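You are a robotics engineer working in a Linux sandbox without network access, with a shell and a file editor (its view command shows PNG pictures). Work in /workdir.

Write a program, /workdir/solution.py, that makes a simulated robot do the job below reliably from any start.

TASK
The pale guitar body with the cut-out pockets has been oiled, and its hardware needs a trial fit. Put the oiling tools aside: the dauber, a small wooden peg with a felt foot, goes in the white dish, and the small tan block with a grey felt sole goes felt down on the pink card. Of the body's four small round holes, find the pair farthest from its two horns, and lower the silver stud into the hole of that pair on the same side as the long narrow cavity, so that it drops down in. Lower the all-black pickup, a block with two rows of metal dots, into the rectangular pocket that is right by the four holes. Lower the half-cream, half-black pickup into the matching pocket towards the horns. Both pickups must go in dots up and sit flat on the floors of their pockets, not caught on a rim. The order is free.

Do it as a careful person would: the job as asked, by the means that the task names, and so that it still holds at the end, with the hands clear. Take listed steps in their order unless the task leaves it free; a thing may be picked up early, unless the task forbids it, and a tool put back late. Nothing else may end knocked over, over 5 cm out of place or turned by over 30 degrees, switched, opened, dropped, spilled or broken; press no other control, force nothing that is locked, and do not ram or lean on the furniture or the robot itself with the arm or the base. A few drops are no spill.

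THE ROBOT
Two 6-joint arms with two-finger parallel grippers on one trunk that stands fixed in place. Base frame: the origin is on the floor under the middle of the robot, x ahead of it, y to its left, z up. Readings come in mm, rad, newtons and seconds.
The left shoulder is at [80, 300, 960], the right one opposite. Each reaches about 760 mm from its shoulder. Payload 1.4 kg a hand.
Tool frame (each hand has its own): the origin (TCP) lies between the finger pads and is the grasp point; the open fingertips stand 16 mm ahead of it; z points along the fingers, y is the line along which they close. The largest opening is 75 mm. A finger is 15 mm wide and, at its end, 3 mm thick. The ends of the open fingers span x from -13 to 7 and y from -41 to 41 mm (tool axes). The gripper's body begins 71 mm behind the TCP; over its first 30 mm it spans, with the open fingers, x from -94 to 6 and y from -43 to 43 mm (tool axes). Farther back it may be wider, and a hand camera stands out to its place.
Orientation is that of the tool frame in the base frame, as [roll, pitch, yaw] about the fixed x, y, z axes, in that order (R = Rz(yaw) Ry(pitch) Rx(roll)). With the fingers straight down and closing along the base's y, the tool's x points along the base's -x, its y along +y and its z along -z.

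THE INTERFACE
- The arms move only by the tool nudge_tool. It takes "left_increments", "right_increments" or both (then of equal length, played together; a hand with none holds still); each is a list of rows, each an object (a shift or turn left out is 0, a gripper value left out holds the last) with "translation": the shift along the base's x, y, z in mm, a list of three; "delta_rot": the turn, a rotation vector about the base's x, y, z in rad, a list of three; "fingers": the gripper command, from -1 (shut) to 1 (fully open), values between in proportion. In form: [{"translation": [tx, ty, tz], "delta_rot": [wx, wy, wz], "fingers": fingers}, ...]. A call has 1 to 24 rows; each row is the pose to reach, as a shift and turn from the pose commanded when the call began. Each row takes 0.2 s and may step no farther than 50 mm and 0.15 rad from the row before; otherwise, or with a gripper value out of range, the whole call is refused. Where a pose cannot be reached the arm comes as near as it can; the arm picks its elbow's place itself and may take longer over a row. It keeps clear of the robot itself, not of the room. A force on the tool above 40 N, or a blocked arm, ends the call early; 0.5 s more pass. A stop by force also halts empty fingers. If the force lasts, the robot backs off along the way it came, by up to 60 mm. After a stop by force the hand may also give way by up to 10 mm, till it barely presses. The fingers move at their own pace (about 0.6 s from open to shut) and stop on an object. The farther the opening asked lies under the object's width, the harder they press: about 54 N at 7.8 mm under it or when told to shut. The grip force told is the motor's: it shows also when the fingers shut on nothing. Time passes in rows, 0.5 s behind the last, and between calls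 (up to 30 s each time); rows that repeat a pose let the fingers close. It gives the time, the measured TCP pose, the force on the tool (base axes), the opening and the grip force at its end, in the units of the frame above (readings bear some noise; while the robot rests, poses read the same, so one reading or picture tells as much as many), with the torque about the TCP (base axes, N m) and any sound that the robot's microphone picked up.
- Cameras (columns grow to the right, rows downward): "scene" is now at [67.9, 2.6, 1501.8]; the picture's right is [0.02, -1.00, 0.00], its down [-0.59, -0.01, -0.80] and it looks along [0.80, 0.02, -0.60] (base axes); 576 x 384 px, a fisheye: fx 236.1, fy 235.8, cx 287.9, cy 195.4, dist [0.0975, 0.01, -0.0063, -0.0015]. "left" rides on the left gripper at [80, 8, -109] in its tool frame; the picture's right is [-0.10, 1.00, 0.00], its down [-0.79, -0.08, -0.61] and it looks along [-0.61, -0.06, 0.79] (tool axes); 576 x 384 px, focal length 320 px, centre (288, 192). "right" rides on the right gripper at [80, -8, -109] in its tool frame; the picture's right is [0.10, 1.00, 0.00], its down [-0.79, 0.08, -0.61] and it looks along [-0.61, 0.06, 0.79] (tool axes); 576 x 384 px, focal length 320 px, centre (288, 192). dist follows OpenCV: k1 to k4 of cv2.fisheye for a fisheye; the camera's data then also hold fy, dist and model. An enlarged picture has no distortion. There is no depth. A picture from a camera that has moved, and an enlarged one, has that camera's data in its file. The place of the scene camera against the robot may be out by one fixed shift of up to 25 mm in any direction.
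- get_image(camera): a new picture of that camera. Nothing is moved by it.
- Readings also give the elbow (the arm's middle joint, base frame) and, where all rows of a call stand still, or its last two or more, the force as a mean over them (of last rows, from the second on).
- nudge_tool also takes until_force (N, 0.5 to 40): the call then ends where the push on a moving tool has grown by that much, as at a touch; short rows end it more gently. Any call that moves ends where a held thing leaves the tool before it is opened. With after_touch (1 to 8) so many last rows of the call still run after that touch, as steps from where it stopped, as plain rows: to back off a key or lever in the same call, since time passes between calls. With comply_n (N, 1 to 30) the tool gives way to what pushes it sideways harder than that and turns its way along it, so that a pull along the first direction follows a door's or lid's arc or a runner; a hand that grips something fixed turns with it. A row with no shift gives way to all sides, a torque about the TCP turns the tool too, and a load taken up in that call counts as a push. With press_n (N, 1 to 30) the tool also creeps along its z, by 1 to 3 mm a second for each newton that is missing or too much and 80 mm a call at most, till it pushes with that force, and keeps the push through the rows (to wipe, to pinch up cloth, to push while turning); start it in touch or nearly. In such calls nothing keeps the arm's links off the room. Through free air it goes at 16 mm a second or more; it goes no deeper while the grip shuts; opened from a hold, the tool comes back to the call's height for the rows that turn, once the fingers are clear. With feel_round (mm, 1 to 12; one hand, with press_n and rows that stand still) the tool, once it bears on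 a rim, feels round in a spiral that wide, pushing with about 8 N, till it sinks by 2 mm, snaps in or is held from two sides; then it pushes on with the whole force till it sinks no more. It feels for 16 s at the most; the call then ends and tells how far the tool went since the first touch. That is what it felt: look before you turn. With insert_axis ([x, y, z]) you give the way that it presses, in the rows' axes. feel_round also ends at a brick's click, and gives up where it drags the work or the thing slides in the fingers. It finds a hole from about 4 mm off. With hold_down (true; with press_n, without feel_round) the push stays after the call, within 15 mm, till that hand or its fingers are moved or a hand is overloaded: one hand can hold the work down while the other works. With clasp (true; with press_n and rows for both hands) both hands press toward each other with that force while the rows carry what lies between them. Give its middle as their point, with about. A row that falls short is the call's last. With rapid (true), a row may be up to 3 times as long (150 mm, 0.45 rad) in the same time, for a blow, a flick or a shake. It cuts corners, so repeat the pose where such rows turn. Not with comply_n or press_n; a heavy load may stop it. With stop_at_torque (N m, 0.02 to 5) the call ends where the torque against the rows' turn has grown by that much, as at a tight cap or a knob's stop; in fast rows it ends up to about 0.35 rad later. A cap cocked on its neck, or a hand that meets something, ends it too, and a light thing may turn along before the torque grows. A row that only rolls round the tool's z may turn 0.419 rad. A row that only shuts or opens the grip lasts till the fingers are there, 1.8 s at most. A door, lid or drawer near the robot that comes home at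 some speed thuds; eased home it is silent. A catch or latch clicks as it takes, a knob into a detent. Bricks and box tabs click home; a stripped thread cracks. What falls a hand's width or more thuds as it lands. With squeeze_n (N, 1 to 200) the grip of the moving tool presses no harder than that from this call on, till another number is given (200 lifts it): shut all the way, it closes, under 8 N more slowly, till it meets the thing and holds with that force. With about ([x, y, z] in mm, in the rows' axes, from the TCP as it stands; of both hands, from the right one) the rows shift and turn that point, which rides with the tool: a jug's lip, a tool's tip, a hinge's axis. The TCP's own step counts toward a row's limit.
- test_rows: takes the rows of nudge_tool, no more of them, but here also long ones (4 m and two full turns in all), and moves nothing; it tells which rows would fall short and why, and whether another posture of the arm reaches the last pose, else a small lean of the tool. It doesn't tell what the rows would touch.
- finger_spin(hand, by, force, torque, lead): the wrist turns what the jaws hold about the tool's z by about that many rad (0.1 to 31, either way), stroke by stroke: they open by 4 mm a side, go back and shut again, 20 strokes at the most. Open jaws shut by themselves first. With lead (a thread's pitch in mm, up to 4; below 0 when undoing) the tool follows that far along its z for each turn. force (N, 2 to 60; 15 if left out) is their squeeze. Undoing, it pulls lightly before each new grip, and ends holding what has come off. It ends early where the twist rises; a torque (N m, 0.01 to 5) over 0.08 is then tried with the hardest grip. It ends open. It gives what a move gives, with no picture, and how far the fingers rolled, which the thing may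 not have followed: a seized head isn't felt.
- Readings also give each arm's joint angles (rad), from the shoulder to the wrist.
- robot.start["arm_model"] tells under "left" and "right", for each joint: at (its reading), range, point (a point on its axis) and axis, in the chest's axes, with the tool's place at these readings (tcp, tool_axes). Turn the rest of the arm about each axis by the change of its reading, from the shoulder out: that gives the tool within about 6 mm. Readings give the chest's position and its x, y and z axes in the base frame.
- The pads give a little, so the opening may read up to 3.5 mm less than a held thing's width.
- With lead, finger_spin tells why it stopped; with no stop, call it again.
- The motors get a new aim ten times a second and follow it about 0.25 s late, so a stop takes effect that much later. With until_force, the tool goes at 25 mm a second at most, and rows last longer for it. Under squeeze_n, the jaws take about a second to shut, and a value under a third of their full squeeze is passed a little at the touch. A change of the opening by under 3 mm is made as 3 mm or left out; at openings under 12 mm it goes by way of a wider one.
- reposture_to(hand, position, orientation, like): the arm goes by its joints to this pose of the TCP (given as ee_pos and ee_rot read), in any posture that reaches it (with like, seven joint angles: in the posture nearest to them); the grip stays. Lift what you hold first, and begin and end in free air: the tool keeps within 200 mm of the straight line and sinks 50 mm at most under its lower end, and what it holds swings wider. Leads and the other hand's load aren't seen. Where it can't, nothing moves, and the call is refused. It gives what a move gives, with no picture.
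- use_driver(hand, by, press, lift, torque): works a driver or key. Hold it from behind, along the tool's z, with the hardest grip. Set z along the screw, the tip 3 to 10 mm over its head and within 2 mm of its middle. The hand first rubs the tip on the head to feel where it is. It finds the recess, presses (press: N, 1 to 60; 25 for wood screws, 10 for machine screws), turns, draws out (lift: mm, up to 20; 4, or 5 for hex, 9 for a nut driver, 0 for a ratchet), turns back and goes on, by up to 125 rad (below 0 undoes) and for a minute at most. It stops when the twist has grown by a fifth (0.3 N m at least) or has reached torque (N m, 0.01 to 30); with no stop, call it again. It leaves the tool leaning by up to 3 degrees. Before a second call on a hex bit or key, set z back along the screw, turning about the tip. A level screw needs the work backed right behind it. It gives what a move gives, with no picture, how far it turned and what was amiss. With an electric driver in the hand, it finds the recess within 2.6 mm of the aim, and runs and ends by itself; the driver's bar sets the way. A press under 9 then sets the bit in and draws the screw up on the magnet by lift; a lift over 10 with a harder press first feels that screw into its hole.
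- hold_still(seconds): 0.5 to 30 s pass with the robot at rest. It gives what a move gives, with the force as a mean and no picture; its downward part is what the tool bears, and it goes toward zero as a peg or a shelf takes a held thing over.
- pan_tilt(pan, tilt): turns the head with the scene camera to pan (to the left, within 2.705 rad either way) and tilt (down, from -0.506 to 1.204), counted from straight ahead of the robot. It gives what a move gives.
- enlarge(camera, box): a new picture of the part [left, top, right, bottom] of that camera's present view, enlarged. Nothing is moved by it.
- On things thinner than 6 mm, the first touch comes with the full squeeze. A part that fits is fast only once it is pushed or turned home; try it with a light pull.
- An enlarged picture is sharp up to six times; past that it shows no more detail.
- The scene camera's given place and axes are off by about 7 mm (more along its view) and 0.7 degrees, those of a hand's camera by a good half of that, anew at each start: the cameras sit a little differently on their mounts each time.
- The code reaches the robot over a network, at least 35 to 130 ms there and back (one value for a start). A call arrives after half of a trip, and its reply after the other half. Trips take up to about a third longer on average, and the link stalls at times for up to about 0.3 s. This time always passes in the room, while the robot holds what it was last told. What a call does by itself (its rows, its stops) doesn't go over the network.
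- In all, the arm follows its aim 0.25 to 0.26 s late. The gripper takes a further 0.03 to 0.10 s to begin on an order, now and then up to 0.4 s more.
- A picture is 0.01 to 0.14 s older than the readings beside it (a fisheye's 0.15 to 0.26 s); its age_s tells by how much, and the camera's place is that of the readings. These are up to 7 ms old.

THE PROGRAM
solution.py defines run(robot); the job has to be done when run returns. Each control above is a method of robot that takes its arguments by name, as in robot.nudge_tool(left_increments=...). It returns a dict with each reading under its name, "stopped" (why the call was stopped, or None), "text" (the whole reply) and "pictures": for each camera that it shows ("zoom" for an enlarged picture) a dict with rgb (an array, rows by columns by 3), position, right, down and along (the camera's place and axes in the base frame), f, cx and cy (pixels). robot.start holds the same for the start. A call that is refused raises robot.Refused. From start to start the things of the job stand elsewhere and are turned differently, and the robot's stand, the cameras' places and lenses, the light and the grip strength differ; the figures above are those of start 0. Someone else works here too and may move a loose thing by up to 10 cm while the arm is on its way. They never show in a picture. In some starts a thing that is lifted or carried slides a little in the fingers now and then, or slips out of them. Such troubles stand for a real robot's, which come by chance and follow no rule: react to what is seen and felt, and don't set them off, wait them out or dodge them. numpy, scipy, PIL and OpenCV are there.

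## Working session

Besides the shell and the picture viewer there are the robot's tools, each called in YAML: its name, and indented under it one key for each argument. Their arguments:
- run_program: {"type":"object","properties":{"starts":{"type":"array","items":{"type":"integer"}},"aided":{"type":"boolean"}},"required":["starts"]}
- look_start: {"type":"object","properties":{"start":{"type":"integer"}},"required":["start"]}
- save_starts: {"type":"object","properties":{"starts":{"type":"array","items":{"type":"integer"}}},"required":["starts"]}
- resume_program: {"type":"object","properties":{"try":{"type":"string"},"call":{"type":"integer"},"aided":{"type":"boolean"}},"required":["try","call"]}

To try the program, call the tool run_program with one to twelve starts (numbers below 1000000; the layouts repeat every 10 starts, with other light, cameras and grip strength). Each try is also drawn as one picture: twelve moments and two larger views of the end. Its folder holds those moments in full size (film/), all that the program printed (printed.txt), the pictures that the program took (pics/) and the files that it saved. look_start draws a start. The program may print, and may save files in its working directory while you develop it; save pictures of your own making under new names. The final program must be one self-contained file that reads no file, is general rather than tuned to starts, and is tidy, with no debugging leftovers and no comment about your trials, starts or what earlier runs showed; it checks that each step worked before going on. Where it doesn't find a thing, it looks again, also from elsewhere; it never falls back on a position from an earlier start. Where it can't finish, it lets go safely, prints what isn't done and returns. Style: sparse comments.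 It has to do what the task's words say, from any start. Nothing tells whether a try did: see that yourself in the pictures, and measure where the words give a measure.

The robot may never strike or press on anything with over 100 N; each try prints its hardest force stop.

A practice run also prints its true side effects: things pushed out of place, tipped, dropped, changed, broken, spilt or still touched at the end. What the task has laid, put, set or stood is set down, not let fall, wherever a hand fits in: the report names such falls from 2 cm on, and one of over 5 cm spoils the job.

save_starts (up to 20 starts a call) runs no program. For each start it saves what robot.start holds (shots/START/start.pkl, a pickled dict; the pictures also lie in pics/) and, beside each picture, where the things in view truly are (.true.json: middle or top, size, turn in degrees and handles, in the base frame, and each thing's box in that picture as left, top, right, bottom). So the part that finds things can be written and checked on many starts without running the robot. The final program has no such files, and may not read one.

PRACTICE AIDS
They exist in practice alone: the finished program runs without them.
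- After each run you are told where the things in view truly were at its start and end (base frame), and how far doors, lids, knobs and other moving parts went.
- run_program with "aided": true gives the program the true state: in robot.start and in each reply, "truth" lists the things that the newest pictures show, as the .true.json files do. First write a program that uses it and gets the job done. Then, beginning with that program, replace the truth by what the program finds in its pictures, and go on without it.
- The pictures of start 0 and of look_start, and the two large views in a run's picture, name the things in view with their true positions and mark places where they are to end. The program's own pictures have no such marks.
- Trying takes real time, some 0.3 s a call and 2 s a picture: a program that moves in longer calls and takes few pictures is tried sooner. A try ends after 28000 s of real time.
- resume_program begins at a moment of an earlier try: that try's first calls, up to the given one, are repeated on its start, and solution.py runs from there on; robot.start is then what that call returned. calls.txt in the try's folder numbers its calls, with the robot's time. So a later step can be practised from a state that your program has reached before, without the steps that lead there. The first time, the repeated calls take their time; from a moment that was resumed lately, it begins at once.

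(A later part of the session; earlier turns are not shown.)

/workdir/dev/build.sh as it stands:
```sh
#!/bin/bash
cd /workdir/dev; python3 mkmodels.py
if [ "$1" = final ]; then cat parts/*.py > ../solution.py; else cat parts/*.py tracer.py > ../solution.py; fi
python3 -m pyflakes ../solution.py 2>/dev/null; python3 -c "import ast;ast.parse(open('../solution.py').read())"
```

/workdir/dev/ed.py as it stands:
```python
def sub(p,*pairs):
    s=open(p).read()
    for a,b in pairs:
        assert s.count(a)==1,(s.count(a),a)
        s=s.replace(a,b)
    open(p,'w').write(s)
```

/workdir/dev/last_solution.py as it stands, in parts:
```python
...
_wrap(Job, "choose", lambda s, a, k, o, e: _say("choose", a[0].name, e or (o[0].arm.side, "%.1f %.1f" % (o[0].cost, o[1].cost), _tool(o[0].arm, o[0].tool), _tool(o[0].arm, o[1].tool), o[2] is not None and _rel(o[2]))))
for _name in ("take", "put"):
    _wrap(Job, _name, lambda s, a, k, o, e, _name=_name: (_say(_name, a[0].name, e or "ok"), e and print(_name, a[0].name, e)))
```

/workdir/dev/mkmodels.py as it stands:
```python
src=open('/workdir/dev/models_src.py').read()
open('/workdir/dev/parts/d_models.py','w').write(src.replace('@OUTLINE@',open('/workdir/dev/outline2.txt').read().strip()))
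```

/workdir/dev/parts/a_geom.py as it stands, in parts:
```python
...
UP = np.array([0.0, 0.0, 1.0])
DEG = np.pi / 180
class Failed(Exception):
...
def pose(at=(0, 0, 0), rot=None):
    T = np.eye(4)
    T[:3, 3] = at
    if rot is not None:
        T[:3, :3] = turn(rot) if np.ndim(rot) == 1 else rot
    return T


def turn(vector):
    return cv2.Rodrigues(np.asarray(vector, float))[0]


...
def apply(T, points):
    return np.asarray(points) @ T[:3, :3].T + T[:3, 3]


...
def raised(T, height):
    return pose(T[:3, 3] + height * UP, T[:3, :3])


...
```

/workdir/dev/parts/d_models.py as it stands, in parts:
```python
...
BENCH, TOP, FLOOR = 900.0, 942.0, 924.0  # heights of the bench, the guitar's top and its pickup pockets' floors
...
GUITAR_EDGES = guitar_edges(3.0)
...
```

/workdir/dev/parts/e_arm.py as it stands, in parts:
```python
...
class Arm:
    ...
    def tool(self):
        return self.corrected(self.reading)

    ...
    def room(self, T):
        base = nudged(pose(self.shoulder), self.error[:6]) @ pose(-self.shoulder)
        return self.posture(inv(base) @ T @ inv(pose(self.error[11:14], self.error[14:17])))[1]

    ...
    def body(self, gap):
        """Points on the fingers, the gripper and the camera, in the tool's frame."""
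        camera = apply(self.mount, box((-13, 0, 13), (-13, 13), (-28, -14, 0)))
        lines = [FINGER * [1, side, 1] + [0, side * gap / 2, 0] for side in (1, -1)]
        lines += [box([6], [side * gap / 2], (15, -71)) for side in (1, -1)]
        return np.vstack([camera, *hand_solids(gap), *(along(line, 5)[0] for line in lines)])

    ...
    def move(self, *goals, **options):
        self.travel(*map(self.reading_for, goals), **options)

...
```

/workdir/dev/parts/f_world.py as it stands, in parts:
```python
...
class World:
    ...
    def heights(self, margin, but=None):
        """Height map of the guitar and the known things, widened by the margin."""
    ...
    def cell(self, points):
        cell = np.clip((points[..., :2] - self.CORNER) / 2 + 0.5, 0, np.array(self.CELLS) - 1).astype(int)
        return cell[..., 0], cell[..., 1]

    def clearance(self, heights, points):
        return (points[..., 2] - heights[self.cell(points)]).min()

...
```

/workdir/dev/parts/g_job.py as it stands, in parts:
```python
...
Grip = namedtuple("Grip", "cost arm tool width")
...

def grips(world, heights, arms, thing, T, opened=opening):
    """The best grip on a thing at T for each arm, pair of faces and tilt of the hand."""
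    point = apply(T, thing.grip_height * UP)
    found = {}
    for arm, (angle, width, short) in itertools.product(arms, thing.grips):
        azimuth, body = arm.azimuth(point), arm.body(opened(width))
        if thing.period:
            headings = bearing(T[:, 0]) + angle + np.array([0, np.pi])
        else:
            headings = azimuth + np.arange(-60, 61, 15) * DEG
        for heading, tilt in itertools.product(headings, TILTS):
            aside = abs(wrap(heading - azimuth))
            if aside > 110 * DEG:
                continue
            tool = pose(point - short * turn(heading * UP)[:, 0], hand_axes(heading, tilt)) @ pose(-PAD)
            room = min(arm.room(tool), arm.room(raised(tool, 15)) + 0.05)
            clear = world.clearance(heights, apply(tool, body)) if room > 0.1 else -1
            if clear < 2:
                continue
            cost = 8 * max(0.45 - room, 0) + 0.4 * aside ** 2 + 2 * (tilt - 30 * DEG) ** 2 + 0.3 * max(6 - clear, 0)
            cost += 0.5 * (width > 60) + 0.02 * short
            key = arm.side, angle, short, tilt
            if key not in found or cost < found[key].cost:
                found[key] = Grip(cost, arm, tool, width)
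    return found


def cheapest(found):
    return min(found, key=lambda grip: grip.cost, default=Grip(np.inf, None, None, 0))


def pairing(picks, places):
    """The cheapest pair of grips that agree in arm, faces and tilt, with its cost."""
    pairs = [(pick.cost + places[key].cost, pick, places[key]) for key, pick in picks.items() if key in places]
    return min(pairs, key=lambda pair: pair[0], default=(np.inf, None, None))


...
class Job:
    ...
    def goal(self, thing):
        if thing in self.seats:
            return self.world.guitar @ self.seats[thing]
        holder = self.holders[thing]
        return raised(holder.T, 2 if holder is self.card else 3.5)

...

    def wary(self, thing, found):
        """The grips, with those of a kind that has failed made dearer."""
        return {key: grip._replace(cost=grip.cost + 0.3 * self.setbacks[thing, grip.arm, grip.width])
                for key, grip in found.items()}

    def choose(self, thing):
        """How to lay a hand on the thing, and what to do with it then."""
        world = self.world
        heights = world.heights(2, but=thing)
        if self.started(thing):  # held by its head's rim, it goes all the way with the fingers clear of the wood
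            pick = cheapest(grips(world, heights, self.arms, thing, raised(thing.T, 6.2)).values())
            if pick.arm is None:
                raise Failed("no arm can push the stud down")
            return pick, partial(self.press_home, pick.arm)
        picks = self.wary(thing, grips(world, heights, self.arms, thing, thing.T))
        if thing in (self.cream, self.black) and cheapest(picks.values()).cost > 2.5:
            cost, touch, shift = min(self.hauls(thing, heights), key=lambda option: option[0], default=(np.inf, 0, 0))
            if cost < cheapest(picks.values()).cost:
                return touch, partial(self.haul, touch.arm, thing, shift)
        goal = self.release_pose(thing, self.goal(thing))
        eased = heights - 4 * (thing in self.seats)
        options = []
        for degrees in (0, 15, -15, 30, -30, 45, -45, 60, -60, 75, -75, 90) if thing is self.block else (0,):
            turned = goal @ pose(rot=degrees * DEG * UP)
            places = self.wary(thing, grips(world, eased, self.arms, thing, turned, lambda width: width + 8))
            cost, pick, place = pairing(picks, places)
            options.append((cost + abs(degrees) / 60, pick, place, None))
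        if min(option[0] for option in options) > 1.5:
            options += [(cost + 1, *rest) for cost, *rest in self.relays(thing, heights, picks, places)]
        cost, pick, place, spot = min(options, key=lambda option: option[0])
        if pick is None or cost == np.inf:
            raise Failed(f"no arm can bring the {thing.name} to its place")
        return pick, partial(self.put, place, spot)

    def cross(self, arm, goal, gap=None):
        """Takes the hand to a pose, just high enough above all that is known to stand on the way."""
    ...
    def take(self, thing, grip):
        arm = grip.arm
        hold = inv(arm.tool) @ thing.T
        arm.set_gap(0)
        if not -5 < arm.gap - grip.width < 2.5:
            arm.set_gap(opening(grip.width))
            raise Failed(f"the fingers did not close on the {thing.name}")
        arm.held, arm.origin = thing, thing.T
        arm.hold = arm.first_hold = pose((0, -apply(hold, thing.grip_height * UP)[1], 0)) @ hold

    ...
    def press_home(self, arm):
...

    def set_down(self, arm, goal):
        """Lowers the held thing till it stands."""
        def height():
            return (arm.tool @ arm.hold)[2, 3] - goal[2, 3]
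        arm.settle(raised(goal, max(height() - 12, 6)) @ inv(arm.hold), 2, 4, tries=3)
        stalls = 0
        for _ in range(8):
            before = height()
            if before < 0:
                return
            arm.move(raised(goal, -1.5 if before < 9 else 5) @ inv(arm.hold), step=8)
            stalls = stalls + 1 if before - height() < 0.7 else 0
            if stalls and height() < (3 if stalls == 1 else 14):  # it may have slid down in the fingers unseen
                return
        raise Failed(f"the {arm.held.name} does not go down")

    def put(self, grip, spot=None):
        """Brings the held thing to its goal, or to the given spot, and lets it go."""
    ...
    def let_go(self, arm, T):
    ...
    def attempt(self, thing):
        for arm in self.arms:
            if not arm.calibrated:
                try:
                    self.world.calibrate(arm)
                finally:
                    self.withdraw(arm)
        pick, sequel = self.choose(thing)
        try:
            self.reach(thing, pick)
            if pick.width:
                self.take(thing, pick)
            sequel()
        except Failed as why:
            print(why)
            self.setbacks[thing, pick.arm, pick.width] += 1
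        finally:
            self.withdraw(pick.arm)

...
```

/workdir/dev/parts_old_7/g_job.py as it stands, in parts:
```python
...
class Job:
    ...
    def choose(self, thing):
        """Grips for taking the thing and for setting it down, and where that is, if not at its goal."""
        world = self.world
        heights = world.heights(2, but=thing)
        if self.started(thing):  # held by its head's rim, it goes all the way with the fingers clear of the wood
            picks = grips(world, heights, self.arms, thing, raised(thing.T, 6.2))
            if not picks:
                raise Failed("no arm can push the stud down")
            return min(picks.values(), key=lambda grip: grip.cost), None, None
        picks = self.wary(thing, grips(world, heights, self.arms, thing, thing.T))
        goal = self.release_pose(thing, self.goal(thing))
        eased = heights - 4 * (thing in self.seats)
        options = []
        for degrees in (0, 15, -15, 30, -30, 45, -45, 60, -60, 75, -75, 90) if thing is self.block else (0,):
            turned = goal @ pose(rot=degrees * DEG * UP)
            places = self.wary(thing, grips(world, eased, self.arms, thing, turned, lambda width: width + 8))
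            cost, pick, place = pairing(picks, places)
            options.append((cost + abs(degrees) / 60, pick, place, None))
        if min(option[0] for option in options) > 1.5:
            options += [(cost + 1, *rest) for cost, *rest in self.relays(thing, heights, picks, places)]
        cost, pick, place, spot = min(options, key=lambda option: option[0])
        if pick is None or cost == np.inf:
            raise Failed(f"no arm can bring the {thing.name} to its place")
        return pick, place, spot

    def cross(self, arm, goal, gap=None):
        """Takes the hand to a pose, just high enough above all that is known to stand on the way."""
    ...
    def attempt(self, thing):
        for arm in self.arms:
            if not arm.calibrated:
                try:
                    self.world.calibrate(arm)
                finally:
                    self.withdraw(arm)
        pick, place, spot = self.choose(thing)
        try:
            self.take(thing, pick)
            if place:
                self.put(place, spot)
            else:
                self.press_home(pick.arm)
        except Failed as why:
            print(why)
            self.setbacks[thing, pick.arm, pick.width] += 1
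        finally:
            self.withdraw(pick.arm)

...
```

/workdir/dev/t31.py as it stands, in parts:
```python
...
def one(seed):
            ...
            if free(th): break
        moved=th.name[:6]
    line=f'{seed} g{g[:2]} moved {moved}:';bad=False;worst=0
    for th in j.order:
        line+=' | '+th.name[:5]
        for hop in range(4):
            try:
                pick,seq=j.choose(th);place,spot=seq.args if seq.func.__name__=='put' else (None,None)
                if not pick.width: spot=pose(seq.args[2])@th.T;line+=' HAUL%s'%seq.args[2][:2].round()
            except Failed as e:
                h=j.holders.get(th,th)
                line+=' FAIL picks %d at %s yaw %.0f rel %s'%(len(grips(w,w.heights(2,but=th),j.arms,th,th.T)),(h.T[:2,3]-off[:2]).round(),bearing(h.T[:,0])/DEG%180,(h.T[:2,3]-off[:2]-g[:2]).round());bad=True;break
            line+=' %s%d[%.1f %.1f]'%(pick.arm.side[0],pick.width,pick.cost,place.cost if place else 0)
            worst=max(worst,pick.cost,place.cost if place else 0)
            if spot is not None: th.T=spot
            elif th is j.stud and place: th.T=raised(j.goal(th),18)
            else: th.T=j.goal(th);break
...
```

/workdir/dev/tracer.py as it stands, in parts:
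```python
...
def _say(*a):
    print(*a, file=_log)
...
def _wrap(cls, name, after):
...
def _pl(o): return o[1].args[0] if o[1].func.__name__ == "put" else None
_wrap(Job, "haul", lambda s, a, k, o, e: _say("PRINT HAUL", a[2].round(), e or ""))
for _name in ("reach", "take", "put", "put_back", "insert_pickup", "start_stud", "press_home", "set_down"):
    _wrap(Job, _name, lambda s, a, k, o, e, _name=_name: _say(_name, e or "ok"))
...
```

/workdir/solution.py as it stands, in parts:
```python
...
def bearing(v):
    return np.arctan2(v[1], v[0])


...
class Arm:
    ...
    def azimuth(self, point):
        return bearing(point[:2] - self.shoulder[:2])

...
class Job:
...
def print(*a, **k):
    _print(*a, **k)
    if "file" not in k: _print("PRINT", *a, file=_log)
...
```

run_program:
  starts: [86,87,84,90]
  aided: true

```text
start 86: the program ran to its end; ended at 210 s after 157 calls; force stops 0; side effects: none; picture: runs/049_start86/film.png
truly, at the start (base frame, mm): bridge stud middle [600.0, -300.0, 918.0], turned -90.0 degrees; lower tailpiece hole top [572.0, -22.0, 916.0], turned -15.0 degrees; felt oil dauber middle [614.0, -213.0, 943.0], turned -90.0 degrees; felt waxing block middle [580.0, 90.0, 958.0], turned -90.0 degrees; build card middle [633.0, 349.0, 901.0], turned 88.0 degrees; black pickup middle [686.0, 230.0, 910.0], turned -19.0 degrees; bridge pickup pocket top [613.0, -105.0, 924.0], turned -90.0 degrees; neck pickup pocket top [614.0, -203.0, 924.0], turned -90.0 degrees; tool drawer middle [650.0, 320.0, 740.0], slid to 0.0 (shut 0.0, open 360.0); hardware drawer middle [650.0, -460.0, 740.0], slid to 0.0 (shut 0.0, open 360.0); guitar body middle [619.0, -106.0, 921.0], turned -90.0 degrees; clamp drawer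 middle [650.0, -70.0, 740.0], slid to 0.0 (shut 0.0, open 360.0); drilled stud holder middle [755.0, -450.0, 911.0], turned -108.0 degrees; wooden mallet middle [762.0, 455.0, 930.0], turned 88.0 degrees
truly, at the end (base frame, mm): bridge stud middle [600.0, -300.0, 918.0], turned -90.0 degrees; lower tailpiece hole top [572.0, -22.0, 916.0], turned -15.0 degrees; felt oil dauber middle [614.0, -213.0, 943.0], turned -90.0 degrees; white oil dish middle [636.0, -383.0, 918.0], turned -77.0 degrees; felt waxing block middle [580.0, 90.0, 958.0], turned -90.0 degrees; build card middle [633.0, 349.0, 901.0], turned 88.0 degrees; black pickup middle [614.0, -105.0, 934.0], turned -88.0 degrees; bridge pickup pocket top [613.0, -105.0, 924.0], turned -90.0 degrees; cream striped pickup middle [510.0, -320.0, 910.0], turned -90.0 degrees; neck pickup pocket top [614.0, -203.0, 924.0], turned -90.0 degrees
truly, parts that move: tool drawer slides from 0 (shut) to 360 (open) mm: 0 at the start, 0 to 0 on the way, 0 at the end; hardware drawer slides from 0 (shut) to 360 (open) mm: 0 at the start, 0 to 0 on the way, 0 at the end; clamp drawer slides from 0 (shut) to 360 (open) mm: 0 at the start, 0 to 0 on the way, 0 at the end; bench scale tare button slides from 0 (shut) to 2 (open) mm: -0 at the start, -0 to -0 on the way, -0 at the end
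at [701. 221.] 71 far 2
tilt 52
at [702. 221.] 72 far 6
at [590. -26.] 40 far 33
Everything is in place.

start 87: the program ran to its end; ended at 210 s after 154 calls; force stops 0; side effects: none; picture: runs/049_start87/film.png
truly, at the start (base frame, mm): lower tailpiece hole top [522.0, 28.0, 916.0], turned -15.0 degrees; felt oil dauber middle [564.0, -163.0, 943.0], turned -90.0 degrees; felt waxing block middle [530.0, 140.0, 958.0], turned -90.0 degrees; build card middle [482.0, 449.0, 901.0], turned 67.0 degrees; black pickup middle [612.0, 243.0, 910.0], turned 103.0 degrees; bridge pickup pocket top [563.0, -55.0, 924.0], turned -90.0 degrees; cream striped pickup middle [460.0, -270.0, 910.0], turned -90.0 degrees; neck pickup pocket top [564.0, -153.0, 924.0], turned -90.0 degrees; tool drawer middle [600.0, 370.0, 740.0], slid to 0.0 (shut 0.0, open 360.0); hardware drawer middle [600.0, -410.0, 740.0], slid to 0.0 (shut 0.0, open 360.0); guitar body middle [569.0, -56.0, 921.0], turned -90.0 degrees; drilled stud holder middle [705.0, -400.0, 911.0], turned -108.0 degrees; clamp drawer middle [600.0, -20.0, 740.0], slid to 0.0 (shut 0.0, open 360.0)
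truly, at the end (base frame, mm): lower tailpiece hole top [522.0, 28.0, 916.0], turned -15.0 degrees; felt oil dauber middle [564.0, -163.0, 943.0], turned -90.0 degrees; white oil dish middle [497.0, -395.0, 918.0], turned -118.0 degrees; felt waxing block middle [530.0, 140.0, 958.0], turned -90.0 degrees; build card middle [482.0, 449.0, 901.0], turned 67.0 degrees; black pickup middle [563.0, -53.0, 934.0], turned 91.0 degrees; bridge pickup pocket top [563.0, -55.0, 924.0], turned -90.0 degrees; cream striped pickup middle [460.0, -270.0, 910.0], turned -90.0 degrees; neck pickup pocket top [564.0, -153.0, 924.0], turned -90.0 degrees
truly, parts that move: tool drawer slides from 0 (shut) to 360 (open) mm: 0 at the start, 0 to 0 on the way, 0 at the end; hardware drawer slides from 0 (shut) to 360 (open) mm: 0 at the start, 0 to 0 on the way, 0 at the end; clamp drawer slides from 0 (shut) to 360 (open) mm: 0 at the start, 0 to 0 on the way, 0 at the end; bench scale tare button slides from 0 (shut) to 2 (open) mm: -0 at the start, -0 to -0 on the way, -0 at the end
at [620. 248.] 13 far 75
at [617. 248.] 12 far 73
tilt 43
at [585. 322.] 11 far 108
Everything is in place.

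start 84: the program ran to its end; ended at 265 s after 203 calls; force stops 0; side effects: none; picture: runs/049_start84/film.png
truly, at the start (base frame, mm): bridge stud middle [600.0, -200.0, 918.0], turned -90.0 degrees; lower tailpiece hole top [572.0, 78.0, 916.0], turned -15.0 degrees; felt oil dauber middle [614.0, -113.0, 943.0], turned -90.0 degrees; felt waxing block middle [580.0, 190.0, 958.0], turned -90.0 degrees; build card middle [502.0, 415.0, 901.0], turned 172.0 degrees; black pickup middle [593.0, 260.0, 910.0], turned 95.0 degrees; bridge pickup pocket top [613.0, -5.0, 924.0], turned -90.0 degrees; cream striped pickup middle [510.0, -220.0, 910.0], turned -90.0 degrees; neck pickup pocket top [614.0, -103.0, 924.0], turned -90.0 degrees; hardware drawer middle [650.0, -360.0, 740.0], slid to 0.0 (shut 0.0, open 360.0); tool drawer middle [650.0, 420.0, 740.0], slid to 0.0 (shut 0.0, open 360.0); guitar body middle [619.0, -6.0, 921.0], turned -90.0 degrees; drilled stud holder middle [755.0, -350.0, 911.0], turned -108.0 degrees; clamp drawer middle [650.0, 30.0, 740.0], slid to 0.0 (shut 0.0, open 360.0)
truly, at the end (base frame, mm): lower tailpiece hole top [572.0, 78.0, 916.0], turned -15.0 degrees; felt oil dauber middle [614.0, -113.0, 943.0], turned -90.0 degrees; white oil dish middle [599.0, -400.0, 918.0], turned 128.0 degrees; felt waxing block middle [580.0, 190.0, 958.0], turned -90.0 degrees; build card middle [502.0, 415.0, 901.0], turned 172.0 degrees; black pickup middle [612.0, -7.0, 934.0], turned 92.0 degrees; bridge pickup pocket top [613.0, -5.0, 924.0], turned -90.0 degrees; cream striped pickup middle [510.0, -220.0, 910.0], turned -90.0 degrees; neck pickup pocket top [614.0, -103.0, 924.0], turned -90.0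 degrees
truly, parts that move: hardware drawer slides from 0 (shut) to 360 (open) mm: 0 at the start, 0 to 0 on the way, 0 at the end; tool drawer slides from 0 (shut) to 360 (open) mm: 0 at the start, 0 to 0 on the way, 0 at the end; clamp drawer slides from 0 (shut) to 360 (open) mm: 0 at the start, 0 to 0 on the way, 0 at the end
at [611. 275.] 5 far 86
at [607. 275.] 5 far 87
tilt 40
at [556. 329.] 3 far 136
at [527. 158.] 20 far 145
Everything is in place.

start 90: the program ran to its end; ended at 257 s after 189 calls; force stops 0; side effects: none; picture: runs/049_start90/film.png
truly, at the start (base frame, mm): bridge stud middle [600.0, -250.0, 918.0], turned -90.0 degrees; lower tailpiece hole top [572.0, 28.0, 916.0], turned -15.0 degrees; felt oil dauber middle [614.0, -163.0, 943.0], turned -90.0 degrees; white oil dish middle [670.0, -356.0, 918.0], turned 178.0 degrees; felt waxing block middle [580.0, 140.0, 958.0], turned -90.0 degrees; build card middle [491.0, 444.0, 901.0], turned -108.0 degrees; black pickup middle [562.0, 267.0, 910.0], turned 22.0 degrees; bridge pickup pocket top [613.0, -55.0, 924.0], turned -90.0 degrees; cream striped pickup middle [510.0, -270.0, 910.0], turned -90.0 degrees; neck pickup pocket top [614.0, -153.0, 924.0], turned -90.0 degrees; tool drawer middle [650.0, 370.0, 740.0], slid to 0.0 (shut 0.0, open 360.0); hardware drawer middle [650.0, -410.0, 740.0], slid to 0.0 (shut 0.0, open 360.0); drilled stud holder middle [755.0, -400.0, 911.0], turned -108.0 degrees; guitar body middle [619.0, -56.0, 921.0], turned -90.0 degrees; clamp drawer middle [650.0, -20.0, 740.0], slid to 0.0 (shut 0.0, open 360.0)
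truly, at the end (base frame, mm): lower tailpiece hole top [572.0, 28.0, 916.0], turned -15.0 degrees; felt oil dauber middle [614.0, -163.0, 943.0], turned -90.0 degrees; white oil dish middle [670.0, -356.0, 918.0], turned 178.0 degrees; felt waxing block middle [580.0, 140.0, 958.0], turned -90.0 degrees; build card middle [491.0, 444.0, 901.0], turned -108.0 degrees; black pickup middle [616.0, -57.0, 934.0], turned 91.0 degrees; bridge pickup pocket top [613.0, -55.0, 924.0], turned -90.0 degrees; cream striped pickup middle [510.0, -270.0, 910.0], turned -90.0 degrees; neck pickup pocket top [614.0, -153.0, 924.0], turned -90.0 degrees
truly, parts that move: tool drawer slides from 0 (shut) to 360 (open) mm: 0 at the start, 0 to 0 on the way, 0 at the end; hardware drawer slides from 0 (shut) to 360 (open) mm: 0 at the start, 0 to 0 on the way, 0 at the end; clamp drawer slides from 0 (shut) to 360 (open) mm: 0 at the start, 0 to 0 on the way, 0 at the end; bench scale tare button slides from 0 (shut) to 2 (open) mm: -0 at the start, -0 to -0 on the way, -0 at the end
at [557. 272.] 112 far 129
at [552. 271.] 109 far 136
tilt 25
at [511. 205.] 108 far 167
at [502.  98.] -160 far 141
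Everything is in place.
```

```bash
cd /workdir/runs; grep -n -B14 -A4 "HAUL" 049_start86/trace.txt | cut -c1-200; grep -n -B3 -A2 "HAUL" 049_start87/trace.txt | cut -c1-200; grep -n "nudge" 049_start86/calls.txt | sed -n 14,30p | cut -c1-200
```

```text
32-  guitar True #14 share 0.95 hits 273 moved(cam) [ 3.3 -5.7 -3.3] [ 0.5 -0.   1.1] tool [ 44.8 355.   51.3] head -37.7 tilt 53.0 roll -1.2
33-  thing black pickup #15 share 0.84 hits 705 moved(cam) [-1.9  0.5  1. ] [ 0.1  0.1 -0. ] [ 70.8 333.3 -42. ] yaw 70.4 lean 0.0 True 
34-    send l 4 t 68.9 miss [-0.9  1.2 -0.7] gap 0.0 F [-11.1, -0.4, -0.6] room 0.46 [ 52.5 348.3  22.6] head -37.9 tilt 52.7 roll -0.3  
35-    send l 4 t 70.3 miss [-0.2  0.6 -0.4] gap 0.0 F [-8.2, 0.3, -0.1] room 0.46 [ 54.7 346.4  17.2] head -38.1 tilt 52.6 roll -0.2  
36-  thing black pickup #16 share 0.92 hits 1000 moved(cam) [-0.2 -0.3  0.8] [ 0.2 -0.3 -0.1] [ 71.  332.9 -42. ] yaw 70.2 lean 0.0 True 
37-    send l 4 t 72.0 miss [-0.3 -1.1 -0.2] gap 0.0 F [-0.8, 0.3, -1.1] room 0.44 [ 62.2 338.6  -1.9] head -37.9 tilt 52.2 roll -0.0  
38-  thing black pickup #17 share 0.94 hits 721 moved(cam) [-0.   0.8  0.7] [ 0.  -0.5 -0.1] [ 71.2 332.8 -42. ] yaw 69.7 lean 0.0 True 
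39-    send l 4 t 73.7 miss [2.  1.6 3.7] gap 0.0 F [-9.6, -0.8, -1.1] room 0.44 [ 65.7 338.8  -1.4] head -38.0 tilt 53.0 roll 0.6  
40-    send l 4 t 75.1 miss [0.1 1.3 0.5] gap 0.0 F [1.5, -0.8, 1.4] room 0.44 [ 64.6 339.1  -4.3] head -38.1 tilt 52.6 roll 0.3  
41-    send l 4 t 76.5 miss [-1.1 -1.  -2.5] gap 0.0 F [-8.1, -1.1, -1.0] room 0.42 [ 62.9 336.3  -7.8] head -38.9 tilt 52.3 roll -0.6  
42-    send l 4 t 77.8 miss [ 2.1 -0.7 -1.1] gap 0.0 F [7.1, 0.5, 0.9] room 0.44 [ 66.1 337.3  -7.2] head -38.8 tilt 53.1 roll 0.3  
43-    send l 4 t 79.3 miss [-0.5 -0.4  1.4] gap 0.0 F [1.7, -0.5, -1.3] room 0.43 [ 64.1 337.8  -4.6] head -38.7 tilt 52.6 roll -0.1  
44-reach ok
45-PRESS [5 0] F [4.1, -1.3, 0.2]  
46:PRINT HAUL [-75. -49.   0.] 
47-    send l 4 t 94.5 miss [ 1.6  0.1 -4.2] gap 0.0 F [-6.0, -0.7, -4.0] room 0.93 [-32.1 304.4  20.7] head -38.5 tilt 51.8 roll -0.3  
48-    send l 24 t 99.9 miss [-0.2 -2.1  2.4] gap 0.0 F [-0.4, -1.4, -4.0] room 0.98 [-267.7  648.6  141.5] head 40.4 tilt 35.4 roll -2.4  
49-    send l 3 t 101.1 miss [-0.7  0.9  0.6] gap 0.0 F [0.7, -0.7, -3.2] room 0.92 [-310.7  665.3  157.1] head 50.3 tilt 33.6 roll -1.9  
50-survey #18 share 1.00 hits 1248 moved(cam) [ 0.   0.1 -0. ] [0. 0. 0.] [ 635.4 -115.8  942. ] 
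40-    send l 4 t 75.8 miss [-0.6 -0.5 -0.4] gap 0.0 F [-3.3, 0.0, 0.3] room 0.96 [ 38.7 298.9  -5.1] head -6.1 tilt 47.4 roll 0.1  
41-reach ok
42-PRESS [5 0] F [-8.9, 0.3, -1.5]  
43:PRINT HAUL [75. -7.  0.] 
44-    send l 4 t 89.3 miss [ 1.2 -1.3 -2. ] gap 0.0 F [6.7, -0.7, 0.0] room 0.43 [ 91.7 293.4  23.6] head -6.2 tilt 47.1 roll 0.0  
45-    send l 24 t 94.8 miss [-0.   0.3  1.5] gap 0.0 F [4.2, 1.8, 1.3] room 0.93 [-193.3  606.9  140.9] head 37.8 tilt 39.1 roll 1.3  
--
69-    send l 4 t 121.9 miss [-0.2  0.2 -1.2] gap 0.0 F [1.6, -0.5, 0.8] room 0.52 [ 39.4 301.   -5.2] head -46.0 tilt 42.5 roll 0.0  
70-reach ok
71-PRESS [5 0] F [5.9, 0.0, 0.6]  
72:PRINT HAUL [-38.  82.   0.] 
73-    send l 4 t 137.2 miss [-1.8  2.5 -5.8] gap 0.0 F [0.2, 0.1, -2.5] room 0.59 [-10.5 397.2  38.1] head -46.1 tilt 42.5 roll -0.2  
74-    send l 20 t 141.9 miss [-1.4  2.1  2.2] gap 0.0 F [0.9, -0.2, -2.8] room 0.91 [-266.5  625.6  165.4] head 46.4 tilt 37.0 roll 3.0  
32:32 66.7 s nudge_tool
35:35 68.9 s nudge_tool
36:36 70.3 s nudge_tool
38:38 72.0 s nudge_tool
40:40 73.7 s nudge_tool
41:41 75.1 s nudge_tool
42:42 76.5 s nudge_tool
43:43 77.8 s nudge_tool
44:44 79.3 s nudge_tool
45:45 84.7 s nudge_tool
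46:46 90.1 s nudge_tool
47:47 91.3 s nudge_tool
48:48 93.1 s nudge_tool
49:49 94.5 s nudge_tool
50:50 99.9 s nudge_tool
51:51 101.1 s nudge_tool
67:67 117.8 s nudge_tool
```

```bash
cd /workdir/dev; cp parts_old_7/{e_arm,g_job}.py parts/; python3 - <<'E'
from ed import sub
sub('parts/g_job.py',
('''def grips(world, heights, arms, thing, T, opened=opening):''','''def grips(world, heights, arms, thing, T, opened=opening, kinds=None):'''),
('''itertools.product(arms, thing.grips):''','''itertools.product(arms, kinds or thing.grips):'''),
('''def pairing(picks, places):''','''def cheapest(found):
    return min(found, key=lambda grip: grip.cost, default=Grip(np.inf, None, None, 0))


def pairing(picks, places):'''),
('''            picks = grips(world, heights, self.arms, thing, raised(thing.T, 6.2))
            if not picks:
                raise Failed("no arm can push the stud down")
            return min(picks.values(), key=lambda grip: grip.cost), None, None
        picks = self.wary(thing, grips(world, heights, self.arms, thing, thing.T))
''','''            pick = cheapest(grips(world, heights, self.arms, thing, raised(thing.T, 6.2)).values())
            if pick.arm is None:
                raise Failed("no arm can push the stud down")
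            return pick, partial(self.press_home, pick.arm)
        picks = self.wary(thing, grips(world, heights, self.arms, thing, thing.T))
        if thing in (self.cream, self.black) and cheapest(picks.values()).cost > 2:
            cost, pinch, shift = min(self.drags(thing, heights), key=lambda option: option[0], default=(np.inf, 0, 0))
            if cost < cheapest(picks.values()).cost:
                return pinch, partial(self.drag, pinch.arm, shift)
'''),
('''        """Grips for taking the thing and for setting it down, and where that is, if not at its goal."""''',
 '''        """The grip for taking the thing, and what to do with it then."""'''),
('''        return pick, place, spot

''','''        return pick, partial(self.put, place, spot)

'''),
('''    def wary(self, thing, found):''','''    def drags(self, thing, heights):
        """Ways to draw a thing over the bench, pinched at any angle, to where it can be taken squarely."""
        world, points = self.world, apply(thing.T, thing.shape.points)
        kinds = [(a, np.ptp(thing.shape.points @ turn(a * UP)[:, 1]), 0) for a in np.arange(0, 180, 15) * DEG]
        pinches = self.wary(thing, grips(world, heights, self.arms, thing, thing.T, kinds=kinds)).values()
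        front = apply(world.guitar, GUITAR_EDGES[0])[:, 0].min()  # the bench is sure to reach that far
        for course, length in itertools.product(np.arange(80, 281, 20) * DEG, (30, 60, 90)):
            way = np.linspace(0, length, 10)[1:, None, None] * turn(course * UP)[:, 0]
            if heights[world.cell(points + way)].max() <= BENCH and (points + way)[..., 0].min() > front:
                pinch = cheapest(one for one in pinches if one.arm.room(pose(way[-1, 0]) @ one.tool) > 0.1
                                 and world.clearance(heights, apply(one.tool, one.arm.body(75)) + way) > 2)
                after = cheapest(grips(world, heights, self.arms, thing, pose(way[-1, 0]) @ thing.T).values())
                yield pinch.cost + after.cost + length / 300, pinch, way[-1, 0]

    def wary(self, thing, found):'''),
('''        if not -5 < arm.gap - grip.width < 2.5:
''','''        widths = [width for _, width, _ in thing.grips]
        least = grip.width if grip.width in widths else min(widths)  # pinched askew, it may turn square
        if not least - 5 < arm.gap < grip.width + 2.5:
'''),
('''    def set_down(self, arm, goal):''','''    def drag(self, arm, shift):
        arm.move(pose(shift + 2 * UP) @ arm.tool, step=6)
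        self.let_go(arm, pose(shift) @ arm.origin)

    def set_down(self, arm, goal):'''),
('''        pick, place, spot = self.choose(thing)
        try:
            self.take(thing, pick)
            if place:
                self.put(place, spot)
            else:
                self.press_home(pick.arm)
''','''        pick, sequel = self.choose(thing)
        try:
            self.take(thing, pick)
            sequel()
'''))
sub('tracer.py',('_wrap(Job, "haul", lambda s, a, k, o, e: _say("PRINT HAUL", a[2].round(), e or ""))','_wrap(Job, "drag", lambda s, a, k, o, e: _say("PRINT DRAG", a[1].round(), e or ""))'),
('for _name in ("reach", "take",','for _name in ("take",'))
sub('t31.py',("if not pick.width: spot=pose(seq.args[2])@th.T;line+=' HAUL%s'%seq.args[2][:2].round()","if seq.func.__name__=='drag': spot=pose(seq.args[1])@th.T;line+=' DRAG%s t%.0f'%(seq.args[1][:2].round(),np.arccos(-pick.tool[2,2])/DEG)"))
E
export OMP_NUM_THREADS=1 OPENBLAS_NUM_THREADS=1; time timeout 570 python3 t31.py "[15,22,41,71,76,17,12]" 2>t31.log
```

```text
bad 0 of 7
71 g[619.  -6.] moved black : | daube r17[0.1 0.1] | felt  l59[0.0 0.6] | cream r34[0.2 0.2] | black DRAG[-30.   0.] t55 l69[1.0 0.0] l66[0.9 0.9] r34[0.4 0.5] | stud r13[0.3 0.4] l13[0.1 0.0]
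41 g[ 619. -106.] moved cream : | daube r17[0.3 0.3] | felt  l59[0.2 0.3] | cream r34[0.0 0.0] | black DRAG[-56.  21.] t55 l68[0.9 0.0] l66[0.6 0.6] r34[0.1 0.1] | stud r13[0.1 0.1] r13[0.1 0.0]
76 g[ 619. -106.] moved : | daube r17[0.3 0.3] | felt  l59[0.2 0.7] | cream r34[0.0 0.0] | black DRAG[-90.   0.] t55 l64[0.9 0.0] l34[0.3 0.2] r34[0.4 0.1] | stud r13[0.1 0.1] r13[0.1 0.0]
12 g[619.  -6.] moved : | daube r17[0.3 0.4] | felt  l59[0.0 0.1] | cream r34[0.2 0.2] | black DRAG[-46.  39.] t48 l56[0.2 0.0] l34[0.6 0.7] | stud r13[0.4 0.5] l13[0.0 0.0]
22 g[619. -56.] moved : | daube r17[0.1 0.1] | felt  l59[0.0 0.0] | cream r34[0.1 0.1] | black DRAG[-23.  19.] t43 l64[0.6 0.0] l34[0.1 0.3] r34[0.3 0.3] | stud r13[0.2 0.2] l13[0.1 0.0]
17 g[ 619. -106.] moved cream : | daube r17[0.1 0.1] | felt  l59[0.1 0.6] | cream r34[0.1 0.1] | black DRAG[-56.  21.] t48 l56[0.2 0.0] l34[0.0 0.1] r34[0.4 0.2] | stud r13[0.1 0.1] l13[0.1 0.0]
15 g[ 619. -106.] moved pink c: | daube r17[0.3 0.3] | felt  l59[0.1 0.1] | cream r34[0.1 0.1] | black DRAG[-56.  21.] t52 l46[0.3 0.0] l34[0.2 0.3] r34[0.2 0.2] | stud r13[0.1 0.1] r13[0.1 0.0]
real	0m59.265s
user	1m50.386s
sys	0m0.732s
```

```bash
cd /workdir/dev; cat > exp22.py <<'E'
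_choose=Job.choose
_stage=[0]
def choose(self,thing):
    w=self.world;heights=w.heights(2,but=thing);arm=self.arms[0]
    _stage[0]+=1
    at=thing.T[:3,3];az=arm.azimuth(at)
    far=635+arm.error[0]-np.linalg.norm((at-arm.shoulder)[:2])
    print('at',at[:2].round(),round(bearing(thing.T[:,0])/DEG),'far',round(far))
    if _stage[0]<=3:
        for degs in ((45,135),(30,150,60,120),(15,165,75,105))[(_stage[0]-1)%2:]:
            kinds=[(a,np.ptp(thing.shape.points@turn(a*UP)[:,1]),0) for a in np.array(degs)*DEG]
            shift=(min(far,90) if far>30 else -60)*turn(az*UP)[:,0]
            way=np.linspace(0,1,8)[:,None,None]*shift
            ok=[g for g in grips(w,heights,[arm],thing,thing.T,kinds=kinds).values() if arm.room(pose(shift)@g.tool)>0.2 and w.clearance(heights,apply(g.tool,arm.body(75))+way)>2]
            if ok:
                g=cheapest(ok);print('skew',degs,round(g.width),'tilt',round(np.arccos(-g.tool[2,2])/DEG))
                return g,partial(self.drag,arm,shift)
    return _choose(self,thing)
Job.choose=choose
_drag=Job.drag
def drag(self,arm,shift):
    print('gap',arm.gap);_drag(self,arm,shift)
Job.drag=drag
_init=Job.__init__
def init(self,robot):
    _init(self,robot);self.order=[self.black]
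Job.__init__=init
E
./build.sh; cat exp22.py >> ../solution.py
```

```text
(no output)
```

run_program:
  starts: [86,87,84,90]
  aided: true

```text
start 86: the program ran to its end; ended at 324 s after 256 calls; force stops 0; side effects: none; picture: runs/050_start86/film.png
truly, at the start (base frame, mm): bridge stud middle [600.0, -300.0, 918.0], turned -90.0 degrees; lower tailpiece hole top [572.0, -22.0, 916.0], turned -15.0 degrees; felt oil dauber middle [614.0, -213.0, 943.0], turned -90.0 degrees; felt waxing block middle [580.0, 90.0, 958.0], turned -90.0 degrees; build card middle [633.0, 349.0, 901.0], turned 88.0 degrees; black pickup middle [686.0, 230.0, 910.0], turned -19.0 degrees; bridge pickup pocket top [613.0, -105.0, 924.0], turned -90.0 degrees; neck pickup pocket top [614.0, -203.0, 924.0], turned -90.0 degrees; tool drawer middle [650.0, 320.0, 740.0], slid to 0.0 (shut 0.0, open 360.0); hardware drawer middle [650.0, -460.0, 740.0], slid to 0.0 (shut 0.0, open 360.0); guitar body middle [619.0, -106.0, 921.0], turned -90.0 degrees; clamp drawer middle [650.0, -70.0, 740.0], slid to 0.0 (shut 0.0, open 360.0); drilled stud holder middle [755.0, -450.0, 911.0], turned -108.0 degrees; wooden mallet middle [762.0, 455.0, 930.0], turned 88.0 degrees
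truly, at the end (base frame, mm): lower tailpiece hole top [572.0, -22.0, 916.0], turned -15.0 degrees; felt oil dauber middle [614.0, -213.0, 943.0], turned -90.0 degrees; white oil dish middle [636.0, -383.0, 918.0], turned -77.0 degrees; felt waxing block middle [580.0, 90.0, 958.0], turned -90.0 degrees; build card middle [633.0, 349.0, 901.0], turned 88.0 degrees; black pickup middle [613.0, -106.0, 934.0], turned -88.0 degrees; bridge pickup pocket top [613.0, -105.0, 924.0], turned -90.0 degrees; cream striped pickup middle [510.0, -320.0, 910.0], turned -90.0 degrees; neck pickup pocket top [614.0, -203.0, 924.0], turned -90.0 degrees
truly, parts that move: tool drawer slides from 0 (shut) to 360 (open) mm: 0 at the start, 0 to 0 on the way, 0 at the end; hardware drawer slides from 0 (shut) to 360 (open) mm: 0 at the start, 0 to 0 on the way, 0 at the end; clamp drawer slides from 0 (shut) to 360 (open) mm: 0 at the start, 0 to 0 on the way, 0 at the end; bench scale tare button slides from 0 (shut) to 2 (open) mm: -0 at the start, -0 to -0 on the way, -0 at the end
at [701. 221.] 71 far 2
skew (45, 135) 65 tilt 55
gap 33.5
at [662. 238.] 29 far 47
skew (30, 150, 60, 120) 57 tilt 45
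gap 33.2
at [715. 232.] -1 far -6
skew (45, 135) 65 tilt 55
gap 33.5
at [666. 224.] 138 far 42
the black pickup is not where it was
at [609. 191.] 137 far 93
at [530.  34.] 180 far 114
Everything is in place.

start 87: the program ran to its end; ended at 325 s after 270 calls; force stops 0; side effects: none; picture: runs/050_start87/film.png
truly, at the start (base frame, mm): lower tailpiece hole top [522.0, 28.0, 916.0], turned -15.0 degrees; felt oil dauber middle [564.0, -163.0, 943.0], turned -90.0 degrees; felt waxing block middle [530.0, 140.0, 958.0], turned -90.0 degrees; build card middle [482.0, 449.0, 901.0], turned 67.0 degrees; black pickup middle [612.0, 243.0, 910.0], turned 103.0 degrees; bridge pickup pocket top [563.0, -55.0, 924.0], turned -90.0 degrees; cream striped pickup middle [460.0, -270.0, 910.0], turned -90.0 degrees; neck pickup pocket top [564.0, -153.0, 924.0], turned -90.0 degrees; tool drawer middle [600.0, 370.0, 740.0], slid to 0.0 (shut 0.0, open 360.0); hardware drawer middle [600.0, -410.0, 740.0], slid to 0.0 (shut 0.0, open 360.0); guitar body middle [569.0, -56.0, 921.0], turned -90.0 degrees; drilled stud holder middle [705.0, -400.0, 911.0], turned -108.0 degrees; clamp drawer middle [600.0, -20.0, 740.0], slid to 0.0 (shut 0.0, open 360.0)
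truly, at the end (base frame, mm): lower tailpiece hole top [522.0, 28.0, 916.0], turned -15.0 degrees; felt oil dauber middle [564.0, -163.0, 943.0], turned -90.0 degrees; white oil dish middle [497.0, -395.0, 918.0], turned -118.0 degrees; felt waxing block middle [530.0, 140.0, 958.0], turned -90.0 degrees; build card middle [482.0, 449.0, 901.0], turned 67.0 degrees; black pickup middle [563.0, -55.0, 934.0], turned 92.0 degrees; bridge pickup pocket top [563.0, -55.0, 924.0], turned -90.0 degrees; cream striped pickup middle [460.0, -270.0, 910.0], turned -90.0 degrees; neck pickup pocket top [564.0, -153.0, 924.0], turned -90.0 degrees
truly, parts that move: tool drawer slides from 0 (shut) to 360 (open) mm: 0 at the start, 0 to 0 on the way, 0 at the end; hardware drawer slides from 0 (shut) to 360 (open) mm: 0 at the start, 0 to 0 on the way, 0 at the end; clamp drawer slides from 0 (shut) to 360 (open) mm: 0 at the start, 0 to 0 on the way, 0 at the end; bench scale tare button slides from 0 (shut) to 2 (open) mm: -0 at the start, -0 to -0 on the way, -0 at the end
at [620. 248.] 13 far 75
skew (45, 135) 65 tilt 50
gap 33.4
at [709. 231.] 149 far -18
skew (30, 150, 60, 120) 57 tilt 52
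gap 33.4
at [658. 236.] -1 far 32
skew (45, 135) 65 tilt 55
gap 33.3
at [700. 221.] 136 far -11
gap 33.3
at [650. 218.] 166 far 37
Everything is in place.

start 84: the program ran to its end; ended at 132 s after 97 calls; force stops 0; side effects: none; picture: runs/050_start84/film.png
truly, at the start (base frame, mm): bridge stud middle [600.0, -200.0, 918.0], turned -90.0 degrees; lower tailpiece hole top [572.0, 78.0, 916.0], turned -15.0 degrees; felt oil dauber middle [614.0, -113.0, 943.0], turned -90.0 degrees; felt waxing block middle [580.0, 190.0, 958.0], turned -90.0 degrees; build card middle [502.0, 415.0, 901.0], turned 172.0 degrees; black pickup middle [593.0, 260.0, 910.0], turned 95.0 degrees; bridge pickup pocket top [613.0, -5.0, 924.0], turned -90.0 degrees; cream striped pickup middle [510.0, -220.0, 910.0], turned -90.0 degrees; neck pickup pocket top [614.0, -103.0, 924.0], turned -90.0 degrees; hardware drawer middle [650.0, -360.0, 740.0], slid to 0.0 (shut 0.0, open 360.0); tool drawer middle [650.0, 420.0, 740.0], slid to 0.0 (shut 0.0, open 360.0); guitar body middle [619.0, -6.0, 921.0], turned -90.0 degrees; drilled stud holder middle [755.0, -350.0, 911.0], turned -108.0 degrees; clamp drawer middle [650.0, 30.0, 740.0], slid to 0.0 (shut 0.0, open 360.0)
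truly, at the end (base frame, mm): lower tailpiece hole top [572.0, 78.0, 916.0], turned -15.0 degrees; felt oil dauber middle [614.0, -113.0, 943.0], turned -90.0 degrees; white oil dish middle [599.0, -400.0, 918.0], turned 128.0 degrees; felt waxing block middle [582.0, 186.0, 958.0], turned -89.0 degrees; build card middle [502.0, 415.0, 901.0], turned 172.0 degrees; black pickup middle [614.0, -4.0, 934.0], turned 92.0 degrees; bridge pickup pocket top [613.0, -5.0, 924.0], turned -90.0 degrees; cream striped pickup middle [510.0, -220.0, 910.0], turned -90.0 degrees; neck pickup pocket top [614.0, -103.0, 924.0], turned -90.0 degrees
truly, parts that move: hardware drawer slides from 0 (shut) to 360 (open) mm: 0 at the start, 0 to 0 on the way, 0 at the end; tool drawer slides from 0 (shut) to 360 (open) mm: 0 at the start, 0 to 0 on the way, 0 at the end; clamp drawer slides from 0 (shut) to 360 (open) mm: 0 at the start, 0 to 0 on the way, 0 at the end
at [611. 275.] 5 far 86
Everything is in place.

start 90: the program ran to its end; ended at 279 s after 234 calls; force stops 0; side effects: none; picture: runs/050_start90/film.png
truly, at the start (base frame, mm): bridge stud middle [600.0, -250.0, 918.0], turned -90.0 degrees; lower tailpiece hole top [572.0, 28.0, 916.0], turned -15.0 degrees; felt oil dauber middle [614.0, -163.0, 943.0], turned -90.0 degrees; white oil dish middle [670.0, -356.0, 918.0], turned 178.0 degrees; felt waxing block middle [580.0, 140.0, 958.0], turned -90.0 degrees; build card middle [491.0, 444.0, 901.0], turned -108.0 degrees; black pickup middle [562.0, 267.0, 910.0], turned 22.0 degrees; bridge pickup pocket top [613.0, -55.0, 924.0], turned -90.0 degrees; cream striped pickup middle [510.0, -270.0, 910.0], turned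 -90.0 degrees; neck pickup pocket top [614.0, -153.0, 924.0], turned -90.0 degrees; tool drawer middle [650.0, 370.0, 740.0], slid to 0.0 (shut 0.0, open 360.0); hardware drawer middle [650.0, -410.0, 740.0], slid to 0.0 (shut 0.0, open 360.0); drilled stud holder middle [755.0, -400.0, 911.0], turned -108.0 degrees; guitar body middle [619.0, -56.0, 921.0], turned -90.0 degrees; clamp drawer middle [650.0, -20.0, 740.0], slid to 0.0 (shut 0.0, open 360.0)
truly, at the end (base frame, mm): lower tailpiece hole top [572.0, 28.0, 916.0], turned -15.0 degrees; felt oil dauber middle [614.0, -163.0, 943.0], turned -90.0 degrees; white oil dish middle [670.0, -356.0, 918.0], turned 178.0 degrees; felt waxing block middle [580.0, 140.0, 958.0], turned -90.0 degrees; build card middle [491.0, 444.0, 901.0], turned -108.0 degrees; black pickup middle [614.0, -56.0, 934.0], turned 91.0 degrees; bridge pickup pocket top [613.0, -55.0, 924.0], turned -90.0 degrees; cream striped pickup middle [510.0, -270.0, 910.0], turned -90.0 degrees; neck pickup pocket top [614.0, -153.0, 924.0], turned -90.0 degrees
truly, parts that move: tool drawer slides from 0 (shut) to 360 (open) mm: 0 at the start, 0 to 0 on the way, 0 at the end; hardware drawer slides from 0 (shut) to 360 (open) mm: 0 at the start, 0 to 0 on the way, 0 at the end; clamp drawer slides from 0 (shut) to 360 (open) mm: 0 at the start, 0 to 0 on the way, 0 at the end; bench scale tare button slides from 0 (shut) to 2 (open) mm: -0 at the start, -0 to -0 on the way, -0 at the end
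at [558. 272.] 112 far 129
skew (45, 135) 65 tilt 38
the black pickup is not where it was
at [504. 326.] 109 far 184
skew (30, 150, 60, 120) 57 tilt 30
gap 33.7
at [593. 331.] 137 far 94
skew (45, 135) 65 tilt 45
gap 33.3
at [680. 336.] 2 far 7
at [504.  98.] 20 far 141
Everything is in place.
```

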